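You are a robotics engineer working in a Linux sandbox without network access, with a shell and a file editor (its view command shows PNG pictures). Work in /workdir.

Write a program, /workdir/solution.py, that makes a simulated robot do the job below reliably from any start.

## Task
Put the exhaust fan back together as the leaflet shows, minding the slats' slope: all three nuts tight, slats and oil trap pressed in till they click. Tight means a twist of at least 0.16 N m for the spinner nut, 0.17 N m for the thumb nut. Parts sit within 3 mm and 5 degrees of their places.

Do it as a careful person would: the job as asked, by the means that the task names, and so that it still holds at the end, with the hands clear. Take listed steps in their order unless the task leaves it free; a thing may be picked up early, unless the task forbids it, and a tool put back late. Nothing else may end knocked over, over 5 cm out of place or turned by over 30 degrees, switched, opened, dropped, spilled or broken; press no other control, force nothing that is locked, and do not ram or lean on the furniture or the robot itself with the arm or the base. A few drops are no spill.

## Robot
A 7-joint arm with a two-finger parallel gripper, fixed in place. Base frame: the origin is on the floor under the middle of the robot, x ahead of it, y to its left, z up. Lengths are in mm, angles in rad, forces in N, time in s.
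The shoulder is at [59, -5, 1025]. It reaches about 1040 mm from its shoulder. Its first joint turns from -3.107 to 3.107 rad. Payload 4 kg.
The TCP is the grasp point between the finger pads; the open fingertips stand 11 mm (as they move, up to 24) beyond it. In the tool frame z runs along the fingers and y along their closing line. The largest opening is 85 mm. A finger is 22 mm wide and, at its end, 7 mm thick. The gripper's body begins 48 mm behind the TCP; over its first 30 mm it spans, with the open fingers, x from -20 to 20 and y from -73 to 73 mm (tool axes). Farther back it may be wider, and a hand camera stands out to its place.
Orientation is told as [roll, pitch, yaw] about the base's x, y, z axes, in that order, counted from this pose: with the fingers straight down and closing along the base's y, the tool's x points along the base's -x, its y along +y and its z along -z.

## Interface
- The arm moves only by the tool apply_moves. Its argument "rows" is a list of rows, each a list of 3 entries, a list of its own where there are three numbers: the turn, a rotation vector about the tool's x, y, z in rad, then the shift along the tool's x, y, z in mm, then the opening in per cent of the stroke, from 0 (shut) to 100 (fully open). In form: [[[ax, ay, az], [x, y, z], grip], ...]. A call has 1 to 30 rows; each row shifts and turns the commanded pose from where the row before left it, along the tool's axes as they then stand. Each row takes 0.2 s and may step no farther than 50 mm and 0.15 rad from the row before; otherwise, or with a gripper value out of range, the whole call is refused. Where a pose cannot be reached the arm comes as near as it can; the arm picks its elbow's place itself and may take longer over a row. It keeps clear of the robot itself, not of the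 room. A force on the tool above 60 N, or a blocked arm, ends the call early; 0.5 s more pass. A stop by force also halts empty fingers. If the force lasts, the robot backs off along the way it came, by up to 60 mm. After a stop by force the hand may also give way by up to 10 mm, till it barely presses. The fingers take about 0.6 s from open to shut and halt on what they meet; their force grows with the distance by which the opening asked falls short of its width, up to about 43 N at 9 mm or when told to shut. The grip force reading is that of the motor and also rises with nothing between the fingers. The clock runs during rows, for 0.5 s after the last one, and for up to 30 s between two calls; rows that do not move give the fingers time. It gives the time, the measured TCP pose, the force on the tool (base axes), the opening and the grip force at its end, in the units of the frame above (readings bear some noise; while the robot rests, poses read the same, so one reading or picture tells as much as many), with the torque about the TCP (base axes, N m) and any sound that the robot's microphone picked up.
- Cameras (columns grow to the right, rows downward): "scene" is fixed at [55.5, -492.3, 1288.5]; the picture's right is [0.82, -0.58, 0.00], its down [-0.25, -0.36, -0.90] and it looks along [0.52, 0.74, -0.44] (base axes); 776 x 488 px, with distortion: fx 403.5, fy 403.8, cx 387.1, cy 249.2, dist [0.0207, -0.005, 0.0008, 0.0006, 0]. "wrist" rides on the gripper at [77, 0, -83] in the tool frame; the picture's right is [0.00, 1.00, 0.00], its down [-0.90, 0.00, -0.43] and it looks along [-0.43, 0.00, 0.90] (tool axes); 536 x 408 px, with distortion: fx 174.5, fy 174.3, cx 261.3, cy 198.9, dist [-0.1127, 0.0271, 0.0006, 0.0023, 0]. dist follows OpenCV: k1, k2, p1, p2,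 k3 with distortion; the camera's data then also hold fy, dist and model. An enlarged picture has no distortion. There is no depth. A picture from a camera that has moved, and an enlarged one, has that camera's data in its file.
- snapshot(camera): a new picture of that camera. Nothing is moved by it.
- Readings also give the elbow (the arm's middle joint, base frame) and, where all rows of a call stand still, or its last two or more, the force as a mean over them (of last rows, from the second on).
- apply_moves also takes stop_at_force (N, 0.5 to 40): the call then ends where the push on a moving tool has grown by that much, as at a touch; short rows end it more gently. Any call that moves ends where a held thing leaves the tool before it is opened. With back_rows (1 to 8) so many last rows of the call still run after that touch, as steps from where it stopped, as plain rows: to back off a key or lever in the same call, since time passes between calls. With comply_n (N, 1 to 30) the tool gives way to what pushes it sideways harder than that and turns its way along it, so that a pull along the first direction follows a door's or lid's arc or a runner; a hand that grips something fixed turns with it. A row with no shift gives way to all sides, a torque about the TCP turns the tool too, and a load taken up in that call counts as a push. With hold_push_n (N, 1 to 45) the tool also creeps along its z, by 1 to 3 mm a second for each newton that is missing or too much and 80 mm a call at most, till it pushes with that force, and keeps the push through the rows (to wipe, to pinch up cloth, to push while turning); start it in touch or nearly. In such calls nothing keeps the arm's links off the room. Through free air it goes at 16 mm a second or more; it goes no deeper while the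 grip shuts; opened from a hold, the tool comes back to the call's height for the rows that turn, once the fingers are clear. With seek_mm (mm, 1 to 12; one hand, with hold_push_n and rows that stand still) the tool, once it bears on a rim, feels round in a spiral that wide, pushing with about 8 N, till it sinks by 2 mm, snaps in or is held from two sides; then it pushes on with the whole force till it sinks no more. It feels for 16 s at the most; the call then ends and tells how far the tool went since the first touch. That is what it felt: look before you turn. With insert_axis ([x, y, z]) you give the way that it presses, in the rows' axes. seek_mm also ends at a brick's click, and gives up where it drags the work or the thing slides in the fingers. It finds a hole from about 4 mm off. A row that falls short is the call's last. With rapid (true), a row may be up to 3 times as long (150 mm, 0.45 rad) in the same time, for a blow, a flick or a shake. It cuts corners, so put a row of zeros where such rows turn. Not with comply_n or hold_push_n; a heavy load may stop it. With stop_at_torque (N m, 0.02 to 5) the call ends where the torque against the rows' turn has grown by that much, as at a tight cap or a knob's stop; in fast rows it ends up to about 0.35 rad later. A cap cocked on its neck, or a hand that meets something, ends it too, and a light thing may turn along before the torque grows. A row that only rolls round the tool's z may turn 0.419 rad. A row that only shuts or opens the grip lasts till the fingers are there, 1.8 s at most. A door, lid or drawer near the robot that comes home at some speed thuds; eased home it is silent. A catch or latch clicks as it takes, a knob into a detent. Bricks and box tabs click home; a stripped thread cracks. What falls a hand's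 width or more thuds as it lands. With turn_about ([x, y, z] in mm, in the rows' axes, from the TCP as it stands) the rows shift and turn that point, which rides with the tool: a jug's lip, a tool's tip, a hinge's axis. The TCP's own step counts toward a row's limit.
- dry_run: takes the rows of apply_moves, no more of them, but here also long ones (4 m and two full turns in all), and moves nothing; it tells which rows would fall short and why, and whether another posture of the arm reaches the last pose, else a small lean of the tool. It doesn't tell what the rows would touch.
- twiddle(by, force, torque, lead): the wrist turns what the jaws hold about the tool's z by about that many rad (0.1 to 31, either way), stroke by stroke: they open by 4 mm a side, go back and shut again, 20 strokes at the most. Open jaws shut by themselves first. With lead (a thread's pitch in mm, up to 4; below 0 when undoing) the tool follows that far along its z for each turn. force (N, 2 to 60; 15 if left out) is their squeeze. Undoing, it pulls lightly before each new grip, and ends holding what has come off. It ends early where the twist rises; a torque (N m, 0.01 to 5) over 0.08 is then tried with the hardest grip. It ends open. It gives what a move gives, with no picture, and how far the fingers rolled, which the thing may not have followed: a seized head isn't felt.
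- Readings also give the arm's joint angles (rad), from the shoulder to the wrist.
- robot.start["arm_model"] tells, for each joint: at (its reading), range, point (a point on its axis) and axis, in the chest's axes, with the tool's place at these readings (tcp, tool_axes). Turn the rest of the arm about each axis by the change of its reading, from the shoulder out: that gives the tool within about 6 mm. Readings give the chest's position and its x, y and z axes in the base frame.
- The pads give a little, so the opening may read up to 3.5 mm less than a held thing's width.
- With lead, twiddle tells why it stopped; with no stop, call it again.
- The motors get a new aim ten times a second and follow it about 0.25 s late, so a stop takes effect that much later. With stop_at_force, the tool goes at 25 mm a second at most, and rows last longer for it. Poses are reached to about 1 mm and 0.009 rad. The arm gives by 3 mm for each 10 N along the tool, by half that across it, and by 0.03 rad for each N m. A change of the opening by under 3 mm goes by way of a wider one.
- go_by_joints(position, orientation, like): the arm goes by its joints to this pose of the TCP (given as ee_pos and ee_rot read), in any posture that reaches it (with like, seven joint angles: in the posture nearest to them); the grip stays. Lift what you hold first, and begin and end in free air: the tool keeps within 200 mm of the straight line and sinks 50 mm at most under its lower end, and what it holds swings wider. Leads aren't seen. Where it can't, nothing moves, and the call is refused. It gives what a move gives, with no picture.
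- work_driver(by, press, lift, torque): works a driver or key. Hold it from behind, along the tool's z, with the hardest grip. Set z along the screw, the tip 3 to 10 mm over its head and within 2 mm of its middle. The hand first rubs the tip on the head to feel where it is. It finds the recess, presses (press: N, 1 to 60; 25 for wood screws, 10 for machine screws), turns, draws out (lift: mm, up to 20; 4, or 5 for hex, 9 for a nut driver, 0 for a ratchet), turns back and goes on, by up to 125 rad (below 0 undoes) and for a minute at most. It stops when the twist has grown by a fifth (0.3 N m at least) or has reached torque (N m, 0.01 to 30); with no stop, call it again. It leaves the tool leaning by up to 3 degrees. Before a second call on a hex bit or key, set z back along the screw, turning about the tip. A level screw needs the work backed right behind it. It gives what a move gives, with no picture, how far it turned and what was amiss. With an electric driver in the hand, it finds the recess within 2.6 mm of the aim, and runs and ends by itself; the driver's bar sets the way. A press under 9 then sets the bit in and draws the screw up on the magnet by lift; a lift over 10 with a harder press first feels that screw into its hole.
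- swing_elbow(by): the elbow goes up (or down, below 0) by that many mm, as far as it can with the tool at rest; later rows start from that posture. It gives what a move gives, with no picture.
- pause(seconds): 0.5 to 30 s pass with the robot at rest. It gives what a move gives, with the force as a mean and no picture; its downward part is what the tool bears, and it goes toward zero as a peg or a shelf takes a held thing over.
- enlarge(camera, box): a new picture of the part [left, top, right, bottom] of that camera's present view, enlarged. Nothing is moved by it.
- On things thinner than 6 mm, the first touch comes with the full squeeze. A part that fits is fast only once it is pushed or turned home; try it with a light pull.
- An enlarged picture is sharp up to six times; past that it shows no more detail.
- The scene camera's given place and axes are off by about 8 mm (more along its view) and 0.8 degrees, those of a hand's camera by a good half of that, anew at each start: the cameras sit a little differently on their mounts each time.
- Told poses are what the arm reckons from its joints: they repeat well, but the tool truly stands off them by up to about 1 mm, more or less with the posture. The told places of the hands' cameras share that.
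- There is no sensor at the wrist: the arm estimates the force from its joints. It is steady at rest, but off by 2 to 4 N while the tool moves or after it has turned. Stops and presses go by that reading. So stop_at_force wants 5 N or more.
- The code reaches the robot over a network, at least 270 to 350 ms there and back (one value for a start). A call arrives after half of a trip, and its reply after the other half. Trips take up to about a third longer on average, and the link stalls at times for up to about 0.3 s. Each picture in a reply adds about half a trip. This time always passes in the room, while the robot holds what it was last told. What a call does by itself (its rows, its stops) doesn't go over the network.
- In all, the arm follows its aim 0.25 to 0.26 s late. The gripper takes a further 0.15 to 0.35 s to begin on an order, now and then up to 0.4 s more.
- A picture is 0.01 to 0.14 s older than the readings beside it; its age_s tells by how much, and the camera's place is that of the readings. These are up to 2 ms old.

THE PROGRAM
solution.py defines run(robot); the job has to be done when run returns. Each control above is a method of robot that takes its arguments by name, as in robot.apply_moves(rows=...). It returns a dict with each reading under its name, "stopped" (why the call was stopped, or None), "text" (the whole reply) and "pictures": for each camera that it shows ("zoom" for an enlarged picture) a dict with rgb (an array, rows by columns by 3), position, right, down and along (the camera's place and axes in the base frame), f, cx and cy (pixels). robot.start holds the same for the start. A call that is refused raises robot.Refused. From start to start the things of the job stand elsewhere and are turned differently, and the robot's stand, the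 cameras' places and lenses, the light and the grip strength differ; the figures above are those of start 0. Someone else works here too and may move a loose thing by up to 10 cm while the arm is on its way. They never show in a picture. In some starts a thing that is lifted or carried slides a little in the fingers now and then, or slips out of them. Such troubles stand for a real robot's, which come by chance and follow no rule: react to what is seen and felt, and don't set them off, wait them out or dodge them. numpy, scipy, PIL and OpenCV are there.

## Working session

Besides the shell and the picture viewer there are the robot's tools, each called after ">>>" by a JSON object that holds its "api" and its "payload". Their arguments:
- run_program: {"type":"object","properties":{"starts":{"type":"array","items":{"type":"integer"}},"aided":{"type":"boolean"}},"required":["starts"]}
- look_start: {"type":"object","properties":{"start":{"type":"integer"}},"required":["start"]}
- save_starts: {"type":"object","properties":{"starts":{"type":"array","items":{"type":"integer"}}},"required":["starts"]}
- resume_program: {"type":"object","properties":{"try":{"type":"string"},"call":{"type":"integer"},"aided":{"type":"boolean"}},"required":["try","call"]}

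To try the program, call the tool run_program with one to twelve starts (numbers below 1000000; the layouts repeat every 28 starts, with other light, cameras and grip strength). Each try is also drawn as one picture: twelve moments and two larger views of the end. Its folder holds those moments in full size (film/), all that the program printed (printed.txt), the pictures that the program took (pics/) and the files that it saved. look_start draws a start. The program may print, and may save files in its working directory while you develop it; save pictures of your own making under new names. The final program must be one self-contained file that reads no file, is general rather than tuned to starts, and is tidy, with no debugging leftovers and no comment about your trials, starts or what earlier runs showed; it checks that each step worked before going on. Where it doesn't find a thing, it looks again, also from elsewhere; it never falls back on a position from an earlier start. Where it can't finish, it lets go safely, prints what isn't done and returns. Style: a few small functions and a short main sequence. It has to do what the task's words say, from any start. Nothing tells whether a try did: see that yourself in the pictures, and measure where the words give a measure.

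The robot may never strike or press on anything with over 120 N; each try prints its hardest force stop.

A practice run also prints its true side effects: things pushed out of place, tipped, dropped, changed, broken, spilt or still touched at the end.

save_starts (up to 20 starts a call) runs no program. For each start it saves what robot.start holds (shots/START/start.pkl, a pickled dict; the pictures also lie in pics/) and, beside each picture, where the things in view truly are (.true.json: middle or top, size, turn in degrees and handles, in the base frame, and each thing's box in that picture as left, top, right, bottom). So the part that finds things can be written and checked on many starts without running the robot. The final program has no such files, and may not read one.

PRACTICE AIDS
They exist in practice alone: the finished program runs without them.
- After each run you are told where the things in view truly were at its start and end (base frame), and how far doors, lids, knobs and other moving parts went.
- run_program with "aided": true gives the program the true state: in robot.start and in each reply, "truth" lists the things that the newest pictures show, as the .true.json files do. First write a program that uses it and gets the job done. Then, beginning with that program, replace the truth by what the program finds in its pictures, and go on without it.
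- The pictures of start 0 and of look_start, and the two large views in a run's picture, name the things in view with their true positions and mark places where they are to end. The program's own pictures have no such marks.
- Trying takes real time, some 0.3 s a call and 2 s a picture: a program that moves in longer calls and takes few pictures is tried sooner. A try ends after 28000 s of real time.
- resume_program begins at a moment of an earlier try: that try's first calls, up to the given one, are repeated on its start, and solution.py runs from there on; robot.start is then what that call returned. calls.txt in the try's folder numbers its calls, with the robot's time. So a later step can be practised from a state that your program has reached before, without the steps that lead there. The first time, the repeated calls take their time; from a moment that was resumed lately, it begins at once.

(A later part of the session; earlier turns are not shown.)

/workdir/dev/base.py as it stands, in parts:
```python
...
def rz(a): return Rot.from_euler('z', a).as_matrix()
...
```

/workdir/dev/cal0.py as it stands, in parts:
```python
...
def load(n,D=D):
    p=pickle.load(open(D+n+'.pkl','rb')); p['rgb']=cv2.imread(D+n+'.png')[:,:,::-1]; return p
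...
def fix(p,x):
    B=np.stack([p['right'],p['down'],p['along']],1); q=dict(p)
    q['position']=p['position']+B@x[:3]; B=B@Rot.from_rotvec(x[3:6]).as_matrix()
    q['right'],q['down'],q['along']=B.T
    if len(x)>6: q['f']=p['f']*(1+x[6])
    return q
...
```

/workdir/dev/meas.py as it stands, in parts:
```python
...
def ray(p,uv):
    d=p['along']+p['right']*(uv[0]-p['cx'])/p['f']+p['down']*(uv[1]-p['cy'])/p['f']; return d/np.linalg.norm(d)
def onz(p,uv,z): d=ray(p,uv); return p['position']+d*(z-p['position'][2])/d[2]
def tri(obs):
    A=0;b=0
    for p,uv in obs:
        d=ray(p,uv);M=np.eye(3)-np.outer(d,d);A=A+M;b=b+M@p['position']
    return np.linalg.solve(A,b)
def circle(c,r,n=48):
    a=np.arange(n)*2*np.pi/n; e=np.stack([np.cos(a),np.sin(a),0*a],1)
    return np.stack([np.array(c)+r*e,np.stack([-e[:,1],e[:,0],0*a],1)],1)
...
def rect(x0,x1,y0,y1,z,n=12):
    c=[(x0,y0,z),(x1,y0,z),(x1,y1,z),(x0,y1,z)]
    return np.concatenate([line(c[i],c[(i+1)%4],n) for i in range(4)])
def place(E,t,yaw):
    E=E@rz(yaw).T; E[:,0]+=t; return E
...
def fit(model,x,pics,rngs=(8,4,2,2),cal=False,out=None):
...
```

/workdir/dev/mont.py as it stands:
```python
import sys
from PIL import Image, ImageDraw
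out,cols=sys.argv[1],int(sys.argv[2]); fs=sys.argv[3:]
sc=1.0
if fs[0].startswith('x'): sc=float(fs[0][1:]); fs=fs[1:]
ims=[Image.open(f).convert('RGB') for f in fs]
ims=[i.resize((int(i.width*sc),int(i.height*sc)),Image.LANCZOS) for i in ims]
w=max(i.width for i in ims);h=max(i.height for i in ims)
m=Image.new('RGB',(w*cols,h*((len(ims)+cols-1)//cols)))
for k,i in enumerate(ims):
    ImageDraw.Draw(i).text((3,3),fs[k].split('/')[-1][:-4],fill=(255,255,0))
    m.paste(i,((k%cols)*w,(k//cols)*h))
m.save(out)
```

```bash
cd /workdir/runs/007_start0; head -44 printed.txt; python3 ../../dev/mont.py /workdir/view/a.png 3 g*.png
```

```text
[ 0.  -0.4 -0.8] [-4.16 -3.83 -0.01] [0.059, 0.656, -0.227, 1.258, 0.15, 1.241, -0.332]
[ 0.  -0.4 -0.9] [-4.08 -1.83 -0.  ] [0.059, 0.656, -0.227, 1.258, 0.15, 1.241, -0.332] 7.6
[ 0.  -0.4 -0.9] [-4.08 -1.83 -0.  ] [0.059, 0.656, -0.227, 1.258, 0.15, 1.241, -0.332]
A [ 0.23 -0.25 -0.64] [-4.14 -1.69 -3.14] | [ 0.13 -0.15 -0.84] [-5.55 -1.79  0.85] | [ 0.13 -0.25 -0.84] [-5.55 -1.79  0.85]
   B [ 0.33 -0.25 -1.04] [-5.55 -1.79  0.85] [3.9, -5.3, 2.5] [1.22, 0.51, -0.03]
   C [ 0.43 -0.25 -0.84] [0.56 2.16 0.86] [3.8, -3.9, 2.2] [1.0, 0.62, 0.05]
   D [ 0.43 -0.05 -0.54] [1.32 1.51 0.86] [4.0, -4.2, 1.4] [1.12, 0.6, 0.04] [0.037, 0.75, -0.075, 1.222, 0.054, 1.173, -0.831]
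A [ 0.32 -0.36 -2.27] [-3.03  3.29  2.89] | [ 0.12 -0.36 -0.97] [-0.55  1.92 -0.11] | [ 0.12 -0.36 -1.07] [-0.55  1.92 -0.11]
   B [ 0.02 -0.46 -1.17] [-0.55  1.92 -0.11] [3.6, -4.0, 1.5] [1.16, 0.5, 0.05]
   C [ 0.22 -0.86 -1.37] [-0.55  1.92 -0.11] [4.2, -4.1, 2.6] [1.11, 0.51, -0.06]
   D [ 0.72 -0.06 -1.07] [-0.55  1.92 -2.11] [4.5, -4.6, 2.3] [1.17, 0.67, -0.07] [0.222, 0.946, -0.267, 0.777, 0.218, 1.442, -0.131]
A [-0.07 -0.62 -1.63] [-1.34 -1.48  1.17] | [ 0.33 -0.72 -1.63] [0.   0.   3.17] | [ 0.33 -0.72 -1.53] [-1.34 -1.48  3.17]
   B [ 0.33 -0.72 -1.63] [0.   0.   3.17] [2.7, -3.8, 2.2] [0.98, 0.4, 0.09]
   C [ 0.43 -0.62 -1.83] [0.   0.   3.17] [3.6, -5.3, 1.6] [1.19, 0.51, 0.01]
   D [ 0.63 -0.42 -1.83] [-1.34 -1.48  3.17] [3.1, -3.6, 2.8] [0.89, 0.49, 0.08] [0.312, 0.754, -0.086, 1.115, 0.061, 1.274, -1.127]
A [-0.08 -1.06 -1.59] [0.   0.   0.08] | [-0.08 -0.96 -1.49] [-0.88  0.48  0.08] | [-0.08 -0.96 -1.59] [-0.88  0.48  0.08]
   B [-0.08 -0.96 -1.39] [-0.88  0.48  0.08] [4.7, -3.5, 1.5] [0.91, 0.65, 0.04]
   C [-0.08 -0.76 -1.39] [-0.88  0.48  0.08] [3.7, -4.4, 2.5] [1.05, 0.63, -0.08]
   D [-0.08 -0.56 -1.29] [-0.88  0.48 -1.92] [4.1, -3.5, 2.5] [0.92, 0.72, -0.05] [-0.066, 0.862, -0.112, 0.913, 0.087, 1.37, -0.522]
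A [ 0.04 -1.05 -1.69] [-1.38  4.25  0.24] | [ 0.04 -0.85 -1.59] [ 2.43  2.66 -3.77] | [ 0.04 -0.85 -1.69] [ 2.43  2.66 -3.77]
   B [ 0.34 -0.75 -1.89] [ 2.43  2.66 -3.77] [4.5, -3.7, 2.7] [1.07, 0.71, 0.09]
   C [ 0.04 -0.25 -1.79] [ 2.43  2.66 -3.77] [4.4, -3.8, 1.9] [1.1, 0.61, 0.04]
   D [ 0.74 -0.75 -1.79] [ 2.58  3.65 -1.77] [5.0, -4.8, 2.0] [1.23, 0.68, -0.03] [0.106, 0.913, -0.169, 0.871, 0.134, 1.368, -0.389]
A [-0.6  -1.23 -0.82] [-0.5  -3.12 -1.88] | [-0.1  -0.63 -1.42] [-0.82 -1.15 -1.88] | [-0.1  -0.63 -1.32] [-2.8  -1.48 -1.88]
   B [-0.1  -0.63 -1.22] [-0.82 -1.15 -1.88] [3.3, -4.3, 1.5] [1.03, 0.43, 0.1]
   C [ 0.3  -0.53 -1.02] [-2.8  -1.48 -1.88] [3.9, -4.9, 2.4] [1.3, 0.37, 0.09]
   D [ 0.5  -0.73 -0.82] [-3.78 -1.65  3.12] [3.8, -3.8, 1.6] [1.11, 0.44, 0.03] [-0.204, 0.429, -0.314, 1.751, 0.159, 0.984, -0.005]
A [ 0.81 -0.18 -1.79] [1.45 4.78 2.01] | [ 0.21 -0.68 -1.29] [1.61 1.18 0.02] | [ 0.21 -0.68 -1.39] [1.61 1.18 0.02]
   B [ 0.21 -0.68 -1.19] [1.61 1.18 0.02] [3.8, -4.3, 1.7] [1.11, 0.56, 0.02]
   C [ 0.11 -0.78 -1.29] [1.61 1.18 0.02] [4.3, -4.3, 2.4] [1.12, 0.5, 0.08]
   D [ 0.21 -0.68 -0.89] [ 1.99 -1.02  2.02] [4.0, -4.2, 2.7] [1.15, 0.49, -0.02] [-0.068, 0.742, -0.384, 1.166, 0.267, 1.281, 0.332]
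A [ 0.67 -0.51 -1.34] [ 0.    0.   -1.49] | [ 0.57 -0.81 -1.74] [0.   0.   1.51] | [ 0.57 -0.81 -1.74] [0.   0.   1.51]
   B [ 0.67 -0.81 -1.64] [0.39 1.96 1.51] [3.1, -4.2, 2.1] [1.21, 0.49, -0.06]
   C [ 0.17 -0.91 -2.04] [0.39 1.96 1.51] [3.1, -4.2, 2.5] [1.26, 0.48, 0.01]
   D [ 0.27 -1.21 -1.94] [ 0.39  1.96 -0.49] [4.0, -4.3, 2.0] [1.11, 0.63, 0.02] [0.136, 0.799, -0.195, 1.056, 0.145, 1.299, -0.51]
740 696.2 [-0.3 -0.9 -1.9] [-4.99  2.02 -6.59] [3.0, -4.6, 1.9] [1.31, 0.56, 0.07] [-0.066, 1.089, -0.202, 0.667, 0.187, 1.4, -0.068] 86.3 []
755 710.8 [-0.3 -0.6 -1.7] [-5.    0.02 -6.59] [3.6, -4.4, 1.6] [1.22, 0.58, 0.0] [-0.052, 1.15, -0.197, 0.529, 0.185, 1.473, -0.054] 87.7 []
765 720.6 [ 0.1 -0.4 -2.2] [-3.   2.   1.6] [3.2, -3.9, 2.3] [1.07, 0.43, -0.06] [-0.042, 1.204, -0.194, 0.408, 0.185, 1.538, -0.033] 89.2 []
770 725.5 [ 0.  -1.1 -2. ] [-3.   2.   1.6] [4.6, -5.0, 2.9] [1.25, 0.75, 0.01] [-0.037, 1.23, -0.192, 0.344, 0.185, 1.573, -0.026] 90.6 []
774 729.5 [-0.6 -1.  -1.4] [-3.   2.   1.6] [3.5, -5.0, 2.6] [1.21, 0.51, 0.06] [-0.03, 1.262, -0.188, 0.272, 0.183, 1.613, -0.019] 92.0 []
778 733.4 [-0.2 -0.7 -1.1] [-3.   2.   1.6] [4.0, -4.1, 2.4] [1.22, 0.56, 0.12] [-0.021, 1.304, -0.185, 0.173, 0.183, 1.669, -0.009] 93.5 []
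782 737.3 [-1.  -0.9 -1.8] [-3.   -0.    1.59] [3.5, -3.7, 2.2] [1.12, 0.44, 0.11] [-0.01, 1.361, -0.18, 0.042, 0.183, 1.74, 0.005] 95.1 []
786 741.2 [-2.5 -0.1 -2.2] [-3.   -7.    0.58] [4.2, -4.7, 2.2] [1.32, 0.56, 0.18] [-0.009, 1.37, -0.14, 0.021, 0.143, 1.744, 0.007] 101.8 []
t: 101.8
```

View /workdir/view/a.png

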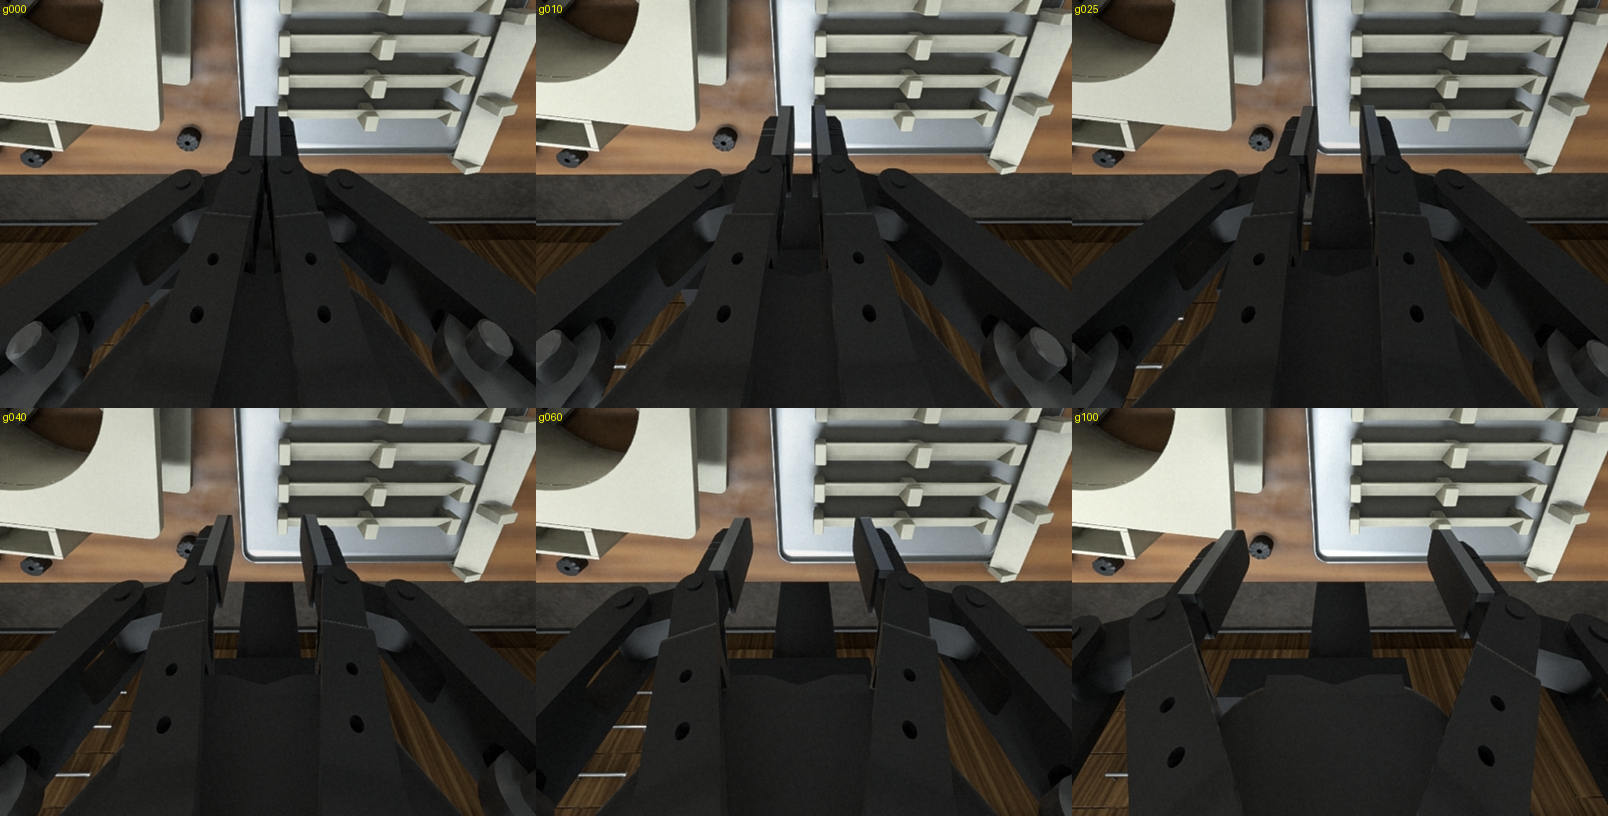

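```bash
cd /workdir && cat > dev/meas2.py <<'E'
import meas
from meas import *
meas.X=X=np.array([1.9,2.9,4.7,0.004,0.003,0.0])
L=lambda n,D=D: fix(load(n,D),X)
def loc(P,c,yaw): return (rz(-yaw)@(P-np.array(c))).round(1)
W=[load(f'w{k}') for k in range(10)]
x=fit(lambda x:place(np.concatenate([circle([0,0,0],x[4]),rect(-x[5],x[5],-x[5],x[5],0)]),x[:3],x[3]),[681.3,167.2,823.5,np.radians(-98),78,105],W,(4,2,2)); print(x)
Hc=[x[0],x[1],740];Hy=x[3]
s1=tri([(L('w0'),(144,34)),(L('w1'),(625-540,13)),(L('w2'),(1243-1080,58)),(L('w3'),(134,445-410))]); print('stud',loc(s1,Hc,Hy))
s1=tri([(L('w0'),(432,77)),(L('w2'),(1491-1080,88)),(L('w3'),(440,494-410))]); print('stud',loc(s1,Hc,Hy))
t,o=L('po_top'),L('po_obl')
for a,b in (((1256,462),(714,562)),((1397,458),(871,561)),((1406,763),(859,745)),((1264,767),(742,746)),((1273,488),(734,584)),((1384,485),(854,583)),((1390,737),(846,734)),((1279,740),(752,734))):
    print('pocket',loc(tri([(t,(a[0]-1072,a[1]-408)),(o,(b[0]-536,b[1]-408))]),Hc,Hy))
po=[load('po_top'),load('po_obl')]
print(fit(lambda y:place(np.concatenate([rect(y[7]-y[1],y[7]+y[1],y[2],y[3],y[0]),rect(y[7]-y[4],y[7]+y[4],y[5],y[6],y[0])]),Hc,Hy),[83,26,-131,-108,31.5,-134,-105,0],po,(8,4,2),out='/workdir/view/a.png'))
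Fc=[682,440,744];Fy=np.radians(-91)
p=L('f_c')
for uv in ((120,200),(169,227),(240,247),(244,210),(294,194),(299,218),(251,234),(337,179),(389,162),(393,186),(343,203),(435,147),(490,129)): print('frame',loc(onz(p,uv,760),Fc,Fy))
p=L('f_c3')
for uv in ((1377,335),(1289,276),(1297,248),(1327,248),(1297,194),(1327,194),(1296,143)): print('frame3',loc(onz(p,(uv[0]-1072,uv[1]),760),Fc,Fy))
D5='/workdir/runs/005_start0/'
Sc=[536,-100,744];Sy=-np.pi/2
def onplane(p,uv,axis,val): d=ray(p,uv); return p['position']+d*(val-p['position'][axis])/d[axis]
p=L('s_end',D5)
for uv in ((303,35),(389,37),(292,61),(399,63),(288,137),(400,139)): print('slat end',loc(onplane(p,uv,1,-190),Sc,Sy))
E
python3 dev/meas2.py
```

```text
rms 0.2546239195074839 887
[681.145 167.292 823.82   -1.716  77.765 104.535]
stud [-90.2  93.6 109.2]
stud [ 91.6  93.5 107.6]
pocket [  30.1 -105.3   84.1]
pocket [  30.2 -133.6   84.3]
pocket [ -31.  -133.6   84.6]
pocket [ -30.9 -105.3   84.7]
pocket [  24.8 -108.5   84.4]
pocket [  24.8 -130.7   84.5]
pocket [ -25.7 -130.4   84.9]
pocket [ -25.6 -108.2   84.7]
rms 0.2576032550079542 192
[  84.558   25.211 -130.698 -107.859   30.653 -133.602 -105.134   -0.378]
frame [105.1 103.2  16. ]
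frame [91.5 93.1 16. ]
frame [77.6 75.4 16. ]
frame [89.  69.3 16. ]
frame [88.8 53.  16. ]
frame [80.7 54.6 16. ]
frame [80.6 70.5 16. ]
frame [89.  38.9 16. ]
frame [88.9 22.2 16. ]
frame [81.  23.9 16. ]
frame [80.8 40.2 16. ]
frame [88.7  7.6 16. ]
frame [88.6 -9.7 16. ]
frame3 [ 103.6 -104.8   16. ]
frame3 [ 77.2 -83.   16. ]
frame3 [ 79.7 -73.4  16. ]
frame3 [ 88.2 -73.3  16. ]
frame3 [ 80.1 -56.1  16. ]
frame3 [ 88.2 -56.   16. ]
frame3 [ 80.2 -41.3  16. ]
slat end [90.   9.4  3.2]
slat end [90.  -5.8  3.5]
slat end [90.  11.1  9.9]
slat end [90.  -7.4 10.2]
slat end [90.  10.9 27.8]
slat end [90.  -7.3 28. ]
```

```bash
mkdir -p /workdir/src && cd /workdir && cat > src/a_geom.py <<'E'
"""Puts the exhaust fan together in the order of its leaflet.

Poses are 4 x 4 matrices in the base frame; lengths are in mm, angles in rad.
"""
import cv2
import numpy as np
from numpy import pi
from numpy.linalg import inv, norm
from scipy.spatial.transform import Rotation


class Trouble(Exception):
    """A step did not go as it should."""


# ---------------------------------------------------------------- geometry

def shift(x=0.0, y=0.0, z=0.0):
    pose = np.eye(4)
    pose[:3, 3] = x, y, z
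    return pose


def turn(x=0.0, y=0.0, z=0.0):
    pose = np.eye(4)
    pose[:3, :3] = cv2.Rodrigues(np.array([x, y, z], float))[0]
    return pose


def rotvec(pose):
    return Rotation.from_matrix(pose[:3, :3]).as_rotvec()


def place(pose):
    return pose[:3, 3]


def apply(pose, points):
    return np.asarray(points) @ pose[:3, :3].T + place(pose)


def raised(pose, by):
    return shift(z=by) @ pose


def wrap(angle):
    return (angle + pi) % (2 * pi) - pi


def lean_and_yaw(pose):
    """Splits an orientation into a turn about the vertical and, after it, a lean off the vertical."""
    x, y, z = pose[:3, 2]
    lean = np.array([-y, x, 0]) * np.arctan2(np.hypot(x, y), z) / max(np.hypot(x, y), 1e-9)
    level = turn(*-lean) @ pose
    return lean, np.arctan2(level[1, 0], level[0, 0])


DOWN = turn(x=pi)

E
cat > src/b_arm.py <<'E'

# ---------------------------------------------------------------- the arm

SHOULDER = np.array([60.0, 0.0, 1025.0])
UPPER_ARM, FOREARM, HAND = 420.7, 314.4, 309.5
STROKE = 85.0


def fingertip(opening):
    """How far the fingertips stand beyond the TCP."""
    return np.sqrt(57.15 ** 2 - (opening / 2 - 5.5) ** 2) - 32.9


def bearing(point):
    return np.arctan2(point[1] - SHOULDER[1], point[0] - SHOULDER[0])


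def spin(tool):
    """The tool's turn away from the middle of the last joint's range."""
    return wrap(lean_and_yaw(tool @ DOWN)[1] - bearing(place(tool)))


def reachable(tool):
    """Whether the arm, elbow up, gets to this pose with some room left in every joint."""
    wrist = apply(tool, [0, 0, -HAND])
    span = norm(wrist - SHOULDER)
    if not 260 < span < 731 or abs(spin(tool)) > 2.5:
        return False
    elbow = np.arccos((span ** 2 - UPPER_ARM ** 2 - FOREARM ** 2) / (2 * UPPER_ARM * FOREARM))
    pitch = (np.arccos((wrist[2] - SHOULDER[2]) / span)
             + np.arctan2(UPPER_ARM * np.sin(elbow), FOREARM + UPPER_ARM * np.cos(elbow)))
    x, y, z = (inv(turn(z=bearing(wrist)) @ turn(y=pitch)) @ tool)[:3, 2]
    return 0.25 < np.arccos(z) < 1.97 and abs(np.arctan2(y, x)) < 1.5


def way(start, end, step, last_joint):
    """Poses along a straight line, turning the way round that the last joint allows."""
    (lean0, yaw0), (lean1, _) = lean_and_yaw(start @ DOWN), lean_and_yaw(end @ DOWN)
    swing = (spin(end) - last_joint - wrap(spin(start) - last_joint)
             + bearing(place(end)) - bearing(place(start)))
    path = place(end) - place(start)
    count = int(max(norm(path) / step, (abs(swing) + norm(lean1 - lean0)) / 0.14)) + 1
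    return [shift(*place(start) + s * path) @ turn(*lean0 + s * (lean1 - lean0)) @ turn(z=yaw0 + s * swing) @ DOWN
            for s in np.arange(1, count + 1) / count]


class Arm:
    """Moves the tool and keeps the last readings."""

    def __init__(self, robot):
        self.robot = robot
        self.width = robot.start["opening"]
        self.read(robot.start)

    def read(self, reply):
        self.reply = reply
        roll, pitch, yaw = reply["ee_rot"]
        self.pose = shift(*reply["ee_pos"]) @ turn(z=yaw) @ turn(y=pitch) @ turn(x=roll) @ turn(y=pi)
        self.force = np.array(reply.get("mean force", reply["wrist_force"]))
        self.opening = reply["opening"]
        return reply["stopped"]

    def follow(self, poses, rest=2, **options):
        """Goes through the poses, one a row, and rests; gives the reason if it was stopped."""
        poses = [self.pose, *poses]
        steps = [inv(a) @ b for a, b in zip(poses, poses[1:])] + [np.eye(4)] * rest
        grip = float(np.clip(100 * self.width / STROKE, 0, 100))
        rows = [[rotvec(step).tolist(), place(step).tolist(), grip] for step in steps]
        for first in range(0, len(rows), 30):
            stopped = self.read(self.robot.apply_moves(rows=rows[first:first + 30], **options))
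            if stopped:
                return stopped
        return None

    def move(self, *goals, step=35, **options):
        poses, last_joint = [self.pose], self.reply["joint angles"][6]
        for goal in goals:
            poses += way(poses[-1], goal, step, last_joint)
            last_joint = spin(goal)
        return self.follow(poses[1:], **options)

    def travel(self, goal, height):
        """Up to the height, across, and down to the goal."""
        ends = [raised(pose, height - pose[2, 3]) for pose in (self.pose, goal) if pose[2, 3] < height]
        return self.move(*ends, goal)

    def jaws(self, width):
        self.width = width
        self.follow([], rest=3)

E
cat > src/c_shapes.py <<'E'

# ---------------------------------------------------------------- shapes

def line(a, b, gap=3.0):
    """Points along an edge, each with the edge's direction."""
    a, b = np.array(a, float), np.array(b, float)
    count = max(1, int(norm(b - a) / gap))
    return np.array([[a + (b - a) * (i + 1) / (count + 1), (b - a) / norm(b - a)] for i in range(count)])


def circle(radius, z, x=0.0, y=0.0, count=40):
    return np.array([[[x + radius * np.cos(a), y + radius * np.sin(a), z], [-np.sin(a), np.cos(a), 0]]
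                     for a in np.arange(count) * 2 * pi / count])


def rectangle(half_x, half_y, z, x=0.0, y=0.0, gap=3.0):
    corners = [(x + i * half_x, y + j * half_y, z) for i, j in ((-1, -1), (1, -1), (1, 1), (-1, 1))]
    return np.concatenate([line(corners[k - 1], corners[k], gap) for k in range(4)])


class Solid:
    """A convex body, given by its bounding planes and the points along its edges."""

    def __init__(self, planes, edges):
        self.planes, self.edges = np.array(planes, float), np.concatenate(edges)

    def at(self, pose):
        return Solid(self.planes @ inv(pose), [moved(pose, self.edges)])

    def distance(self, points):
        return (points @ self.planes[:, :3].T + self.planes[:, 3]).max(axis=-1)

    def hides(self, points, eye, margin=-0.25):
        """Which of the points lie in the solid or behind it, seen from the eye."""
        out = points @ self.planes[:, :3].T + self.planes[:, 3] - margin
        rate = (eye - points) @ self.planes[:, :3].T + 1e-9
        enter = np.where(rate < 0, -out / rate, 0).max(axis=1)
        leave = np.where(rate > 0, -out / rate, 1).min(axis=1)
        return np.maximum(enter, 0) < np.minimum(leave, 1)


def moved(pose, edges):
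    return np.stack([apply(pose, edges[:, 0]), edges[:, 1] @ pose[:3, :3].T], axis=1)


def block(half_x, half_y, low, high, x=0.0, y=0.0, gap=3.0):
    planes = [[1, 0, 0, -x - half_x], [-1, 0, 0, x - half_x], [0, 1, 0, -y - half_y], [0, -1, 0, y - half_y],
              [0, 0, 1, -high], [0, 0, -1, low]]
    posts = [line((x + i, y + j, low), (x + i, y + j, high), gap)
             for i in (-half_x, half_x) for j in (-half_y, half_y)]
    return Solid(planes, [rectangle(half_x, half_y, z, x, y, gap) for z in (low, high)] + posts)


def drum(radius, low, high, x=0.0, y=0.0):
    sides = [[np.cos(a), np.sin(a), 0, -radius - x * np.cos(a) - y * np.sin(a)] for a in np.arange(24) * pi / 12]
    return Solid(sides + [[0, 0, 1, -high], [0, 0, -1, low]], [circle(radius, z, x, y) for z in (low, high)])


def gripper(opening):
    """The pads, the fingers' links and the gripper's body, in the tool frame."""
    tip, inner = fingertip(opening), opening / 2
    solids = [block(20, 73, -78, -48, gap=8), block(42, 65, -130, -78, gap=8)]
    for side in (-1, 1):
        solids += [block(11, 3.7, tip - 38, tip, y=side * (inner + 3.7)),
                   block(8, 4, tip - 38, tip - 12, y=side * (inner + 11), gap=6),
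                   block(19.5, 10, -48, tip - 38, y=side * (inner + 11), gap=8),
                   block(14, 10, -48, tip - 44, y=side * (inner + 28), gap=8)]
    return solids

E
cat > dev/devlib.py <<'E'

import pickle, time
np.set_printoptions(precision=2, suppress=True, linewidth=200)
STD = {'stopped','text','t','ee_pos','ee_rot','wrist_force','torque','opening','finger_force','joint angles','elbow','chest position','chest axes','truth','pictures','mean force'}
def extra(r):
    return [l for l in r['text'].split('\n') if l.split(':')[0] not in STD and not l.startswith('joints allow')]
def say(arm, tag):
    r = arm.reply
    print(tag, r['t'], r['ee_pos'], r['ee_rot'], 'F', arm.force, 'T', r['torque'], 'op', r['opening'], r['finger_force'], extra(r))
def truth(r, name):
    return [t for t in r['truth'] if t['name'] == name]
def tt(r, name):
    return [(t['centre'], t['yaw'], t['tilt']) for t in truth(r, name)]
def tool_at(p, yaw, tilt=0.0):
    return shift(*p) @ turn(z=yaw) @ turn(y=-tilt) @ DOWN
MOUNT = np.array([[0,-0.9026,-0.4304,77],[1,0,0,0],[0,-0.4304,0.9026,-83],[0,0,0,1.]])
def shot(arm, name, target, half):
    c = apply(inv(arm.pose @ MOUNT), target); w = dict(f=174.5,cx=261,cy=199)
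    x, y = c[:2] / c[2]; r2 = x*x+y*y; g = 1 - .1127*r2 + .0271*r2*r2
    u, v = 174.5*x*g + 261, 174.5*y*g + 199
    hh = max(34, half * 174.5 / c[2]); hw = hh * 536 / 408
    r = arm.robot.enlarge(camera='wrist', box=[int(max(0,u - hw)), int(max(0,v - hh)), int(min(536,u + hw)), int(min(408,v + hh))])
    pic = r['pictures']['zoom']
    cv2.imwrite(name + '.png', pic['rgb'][:, :, ::-1])
    pickle.dump({k: v for k, v in pic.items() if k != 'rgb'} | {'tool': arm.pose, 'opening': arm.opening}, open(name + '.pkl', 'wb'))
    return r
E
cat > dev/e1.py <<'E'
def run(robot):
    a = Arm(robot)
    S = np.array([681.2,167.2])
    a.move(tool_at([500,100,1000],0))
    def pick(p, yaw, w, tipz, name):
        a.width = w + 16
        z = tipz + fingertip(w)
        a.travel(tool_at([*p, z+40], yaw), 900); shot(a, name+'_pre', [*p, tipz+5], 35)
        a.move(tool_at([*p, z+40], yaw))
        a.move(tool_at([*p, z], yaw), step=5); say(a, name+' down')
        a.jaws(0); say(a, name+' grip')
        a.move(raised(a.pose, 40)); say(a, name+' up')
        shot(a, name+'_held', apply(a.pose,[0,0,18]), 25)
    # table touch
    a.width=26
    a.travel(tool_at([470,180,775],0),900); a.move(tool_at([470,180,769],0)); say(a,'hover')
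    for i in range(8):
        a.follow([raised(a.pose,-1)],rest=3); say(a,'touch')
    a.move(raised(a.pose,30))
    pick([500,616],0.3,22,742,'spacer')
    z0 = 824+2+fingertip(22)
    a.travel(tool_at([*S,z0+10],0.3),900); say(a,'over'); 
    r=shot(a,'spacer_over',[*S,826],25); print(tt(r,'shaft spacer'))
    for off in (2.5,1.8,1.2,0.6):
        a.move(tool_at([S[0],S[1]+off,z0+3],0.3)); a.move(tool_at([S[0],S[1]+off,z0+3],0.3)); say(a,f'off {off} z0={z0:.1f}')
        a.move(raised(a.pose,-6),step=1,rest=3); say(a,'  pressed')
        if a.pose[2,3]<z0-2.3: break
    a.move(raised(a.pose,-50),step=3,stop_at_force=8); say(a,'deep')
    a.jaws(34); say(a,'open'); a.move(raised(a.pose,90))
    r=shot(a,'spacer_done',[*S,790],45); print(tt(r,'shaft spacer'),tt(r,'fan housing'))
    pick([748,-61],0.0,34,758,'rotor')
    z0 = 824+14+fingertip(34)
    a.travel(tool_at([*S,z0+10],0.3),900); say(a,'over'); r=shot(a,'rotor_over',[*S,850],45); print(tt(r,'fan rotor'))
    a.move(tool_at([S[0]+2,S[1],z0+2],0.3)); say(a,f'z0={z0:.1f}')
    a.follow([],rest=5,hold_push_n=8,seek_mm=4); say(a,'seek')
    a.jaws(46); say(a,'open'); a.move(raised(a.pose,90))
    r=shot(a,'rotor_done',[*S,810],45); print(tt(r,'fan rotor'),tt(r,'fan housing'))
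E
cat > dev/mk.sh <<'E'
#!/bin/sh
cd /workdir; cat src/a_geom.py src/b_arm.py src/c_shapes.py dev/devlib.py dev/$1.py > solution.py
E
chmod +x dev/mk.sh; dev/mk.sh e1
```

```text
(no output)
```

>>> {"api": "run_program", "payload": {"starts": [0], "aided": true}}

```text
start 0: the program crashed; ended at 41 s after 21 calls; force stops 0; side effects: none; picture: runs/008_start0/film.png
truly, at the start (base frame, mm): fan housing middle [666.0, 169.0, 795.0], turned -98.0 degrees; shaft spacer middle [500.0, 616.0, 745.0], turned -166.0 degrees; fan rotor middle [748.0, -61.0, 757.0], turned -90.0 degrees; fibre washer middle [480.0, 522.0, 750.0], turned 142.0 degrees; louvre frame middle [682.0, 440.0, 752.0], turned -91.0 degrees; spinner nut middle [732.0, -268.0, 750.0], turned -45.0 degrees; thumb nut middle [468.0, 274.0, 747.0], turned -82.0 degrees; thumb nut middle [492.0, 90.0, 747.0], turned -78.0 degrees; louvre slat middle [550.0, -224.0, 761.0], turned -176.0 degrees; louvre slat middle [536.0, -100.0, 762.0], turned -90.0 degrees; louvre slat middle [573.0, -100.0, 762.0], turned -90.0 degrees; louvre slat middle [610.0, -100.0, 762.0], turned -90.0 degrees; louvre slat middle [647.0, -100.0, 762.0], turned -90.0 degrees; oil trap middle [800.0, -262.0, 762.0], turned -169.0 degrees
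truly, at the end (base frame, mm): fan housing middle [666.0, 169.0, 795.0], turned -98.0 degrees; shaft spacer middle [500.0, 616.0, 745.0], turned -166.0 degrees; fan rotor middle [748.0, -61.0, 757.0], turned -90.0 degrees; fibre washer middle [480.0, 522.0, 750.0], turned 142.0 degrees; louvre frame middle [682.0, 440.0, 752.0], turned -91.0 degrees; spinner nut middle [732.0, -268.0, 750.0], turned -45.0 degrees; thumb nut middle [468.0, 274.0, 747.0], turned -82.0 degrees; thumb nut middle [492.0, 90.0, 747.0], turned -78.0 degrees; louvre slat middle [550.0, -224.0, 761.0], turned -176.0 degrees; louvre slat middle [536.0, -100.0, 762.0], turned -90.0 degrees; louvre slat middle [573.0, -100.0, 762.0], turned -90.0 degrees; louvre slat middle [610.0, -100.0, 762.0], turned -90.0 degrees; louvre slat middle [647.0, -100.0, 762.0], turned -90.0 degrees; oil trap middle [800.0, -262.0, 762.0], turned -169.0 degrees; frame tray middle [637.0, 441.0, 746.0], turned -91.0 degrees; blue long-sleeved top middle [800.0, 835.0, 759.0], its own corners (two of the hem, then the upper outer ends) [[752.0, 826.0, 743.0], [766.0, 882.0, 742.0], [778.0, 960.0, 742.0], [843.0, 950.0, 741.0]], the middle of its top edge [812.0, 961.0, 742.0], 25% lying open
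 3.14 -4.2   2.33] T [1.23, 0.33, -0.04] op 26.5 0.0 []
touch 13.2 [470.8, 180.3, 767.2] [-0.002, -0.005, -3.135] F [ 3.95 -4.07  2.22] T [1.23, 0.45, 0.0] op 26.5 0.1 []
touch 14.8 [470.7, 180.2, 766.0] [-0.002, -0.005, -3.135] F [ 3.74 -3.74  2.67] T [1.2, 0.43, -0.02] op 26.5 0.0 []
touch 16.5 [470.8, 180.2, 765.1] [-0.002, -0.005, -3.135] F [ 3.66 -3.79  2.5 ] T [1.12, 0.42, -0.04] op 26.5 0.1 []
touch 18.1 [470.9, 180.2, 764.0] [-0.002, -0.005, -3.135] F [ 3.2  -4.95  2.23] T [1.35, 0.41, 0.0] op 26.5 0.0 []
touch 19.8 [471.1, 180.3, 763.5] [-0.002, -0.004, -3.135] F [ 4.32 -5.08  3.67] T [1.33, 0.48, 0.01] op 26.5 0.0 []
touch 21.4 [471.1, 180.3, 763.5] [0.0, -0.004, -3.133] F [ 3.41 -4.89  7.01] T [1.27, 0.46, 0.03] op 26.5 0.1 []
touch 23.1 [471.1, 180.4, 763.5] [0.0, -0.004, -3.135] F [ 2.8  -4.79  9.18] T [1.21, 0.46, 0.0] op 26.5 0.1 []
spacer down 34.4 [495.8, 583.7, 846.7] [-0.007, 0.016, -2.866] F [ 2.6 -4.6  2.7] T [1.12, 0.45, 0.02] op 38.2 0.2 ['out of reach, approached as far as the arm can: row 9 (row 9: joint 4 at its end (1 is at the shoulder); short by 6.0 mm and 0.0 rad)']
spacer grip 36.4 [495.6, 583.6, 847.2] [-0.01, 0.014, -2.866] F [ 3.   -5.02  2.26] T [1.16, 0.53, 0.05] op 0.0 30.3 []
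spacer up 38.0 [494.9, 582.2, 867.2] [-0.014, 0.019, -2.866] F [ 4.5 -4.   2.6] T [1.08, 0.69, 0.06] op 0.0 30.1 ['out of reach, approached as far as the arm can: row 2 (row 2: joint 4 at its end (1 is at the shoulder); short by 20.0 mm and 0.0 rad)']
over 41.0 [493.5, 580.6, 888.3] [-0.018, 0.028, -2.864] F [ 4.3 -3.6  2.6] T [1.12, 0.69, 0.0] op 0.0 30.5 ['out of reach, approached as far as the arm can: row 1 (row 1: joint 4 at its end (1 is at the shoulder); short by 12.0 mm and 0.0 rad)']
Traceback (most recent call last):
  File "solution.py", line 267, in run
    r=shot(a,'spacer_over',[*S,826],25); print(tt(r,'shaft spacer'))
  File "solution.py", line 240, in shot
    r = arm.robot.enlarge(camera='wrist', box=[int(max(0,u - hw)), int(max(0,v - hh)), int(min(536,u + hw)), int(min(408,v + hh))])
Refused: 2365 is not a number from 0 to 536
```

```bash
cd /workdir/runs/008_start0; head -c 2600 printed.txt; python3 ../../dev/mont.py /workdir/view/a.png 4 x0.8 spacer*.png rotor*.png
```

```text
hover 9.9 [470.6, 180.3, 768.8] [-0.002, -0.005, -3.135] F [ 4.08 -3.91  2.75] T [1.2, 0.56, -0.02] op 26.5 0.0 []
touch 11.6 [470.5, 180.3, 767.9] [-0.002, -0.005, -3.135] F [ 3.14 -4.2   2.33] T [1.23, 0.33, -0.04] op 26.5 0.0 []
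touch 13.2 [470.8, 180.3, 767.2] [-0.002, -0.005, -3.135] F [ 3.95 -4.07  2.22] T [1.23, 0.45, 0.0] op 26.5 0.1 []
touch 14.8 [470.7, 180.2, 766.0] [-0.002, -0.005, -3.135] F [ 3.74 -3.74  2.67] T [1.2, 0.43, -0.02] op 26.5 0.0 []
touch 16.5 [470.8, 180.2, 765.1] [-0.002, -0.005, -3.135] F [ 3.66 -3.79  2.5 ] T [1.12, 0.42, -0.04] op 26.5 0.1 []
touch 18.1 [470.9, 180.2, 764.0] [-0.002, -0.005, -3.135] F [ 3.2  -4.95  2.23] T [1.35, 0.41, 0.0] op 26.5 0.0 []
touch 19.8 [471.1, 180.3, 763.5] [-0.002, -0.004, -3.135] F [ 4.32 -5.08  3.67] T [1.33, 0.48, 0.01] op 26.5 0.0 []
touch 21.4 [471.1, 180.3, 763.5] [0.0, -0.004, -3.133] F [ 3.41 -4.89  7.01] T [1.27, 0.46, 0.03] op 26.5 0.1 []
touch 23.1 [471.1, 180.4, 763.5] [0.0, -0.004, -3.135] F [ 2.8  -4.79  9.18] T [1.21, 0.46, 0.0] op 26.5 0.1 []
spacer down 34.4 [495.8, 583.7, 846.7] [-0.007, 0.016, -2.866] F [ 2.6 -4.6  2.7] T [1.12, 0.45, 0.02] op 38.2 0.2 ['out of reach, approached as far as the arm can: row 9 (row 9: joint 4 at its end (1 is at the shoulder); short by 6.0 mm and 0.0 rad)']
spacer grip 36.4 [495.6, 583.6, 847.2] [-0.01, 0.014, -2.866] F [ 3.   -5.02  2.26] T [1.16, 0.53, 0.05] op 0.0 30.3 []
spacer up 38.0 [494.9, 582.2, 867.2] [-0.014, 0.019, -2.866] F [ 4.5 -4.   2.6] T [1.08, 0.69, 0.06] op 0.0 30.1 ['out of reach, approached as far as the arm can: row 2 (row 2: joint 4 at its end (1 is at the shoulder); short by 20.0 mm and 0.0 rad)']
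over 41.0 [493.5, 580.6, 888.3] [-0.018, 0.028, -2.864] F [ 4.3 -3.6  2.6] T [1.12, 0.69, 0.0] op 0.0 30.5 ['out of reach, approached as far as the arm can: row 1 (row 1: joint 4 at its end (1 is at the shoulder); short by 12.0 mm and 0.0 rad)']
Traceback (most recent call last):
  File "solution.py", line 267, in run
    r=shot(a,'spacer_over',[*S,826],25); print(tt(r,'shaft spacer'))
  File "solution.py", line 240, in shot
    r = arm.robot.enlarge(camera='wrist', box=[int(max(0,u - hw)), int(max(0,v - hh)), int(min(536,u + hw)), int(min(408,v + hh))])
  Traceback (most recent call last):
  File "/workdir/runs/008_start0/../../dev/mont.py", line 6, in <module>
    ims=[Image.open(f).convert('RGB') for f in fs]
         ~~~~~~~~~~^^^
    fp = builtins.open(filename, "rb")
FileNotFoundError: [Errno 2] No such file or directory: 'rotor*.png'
```

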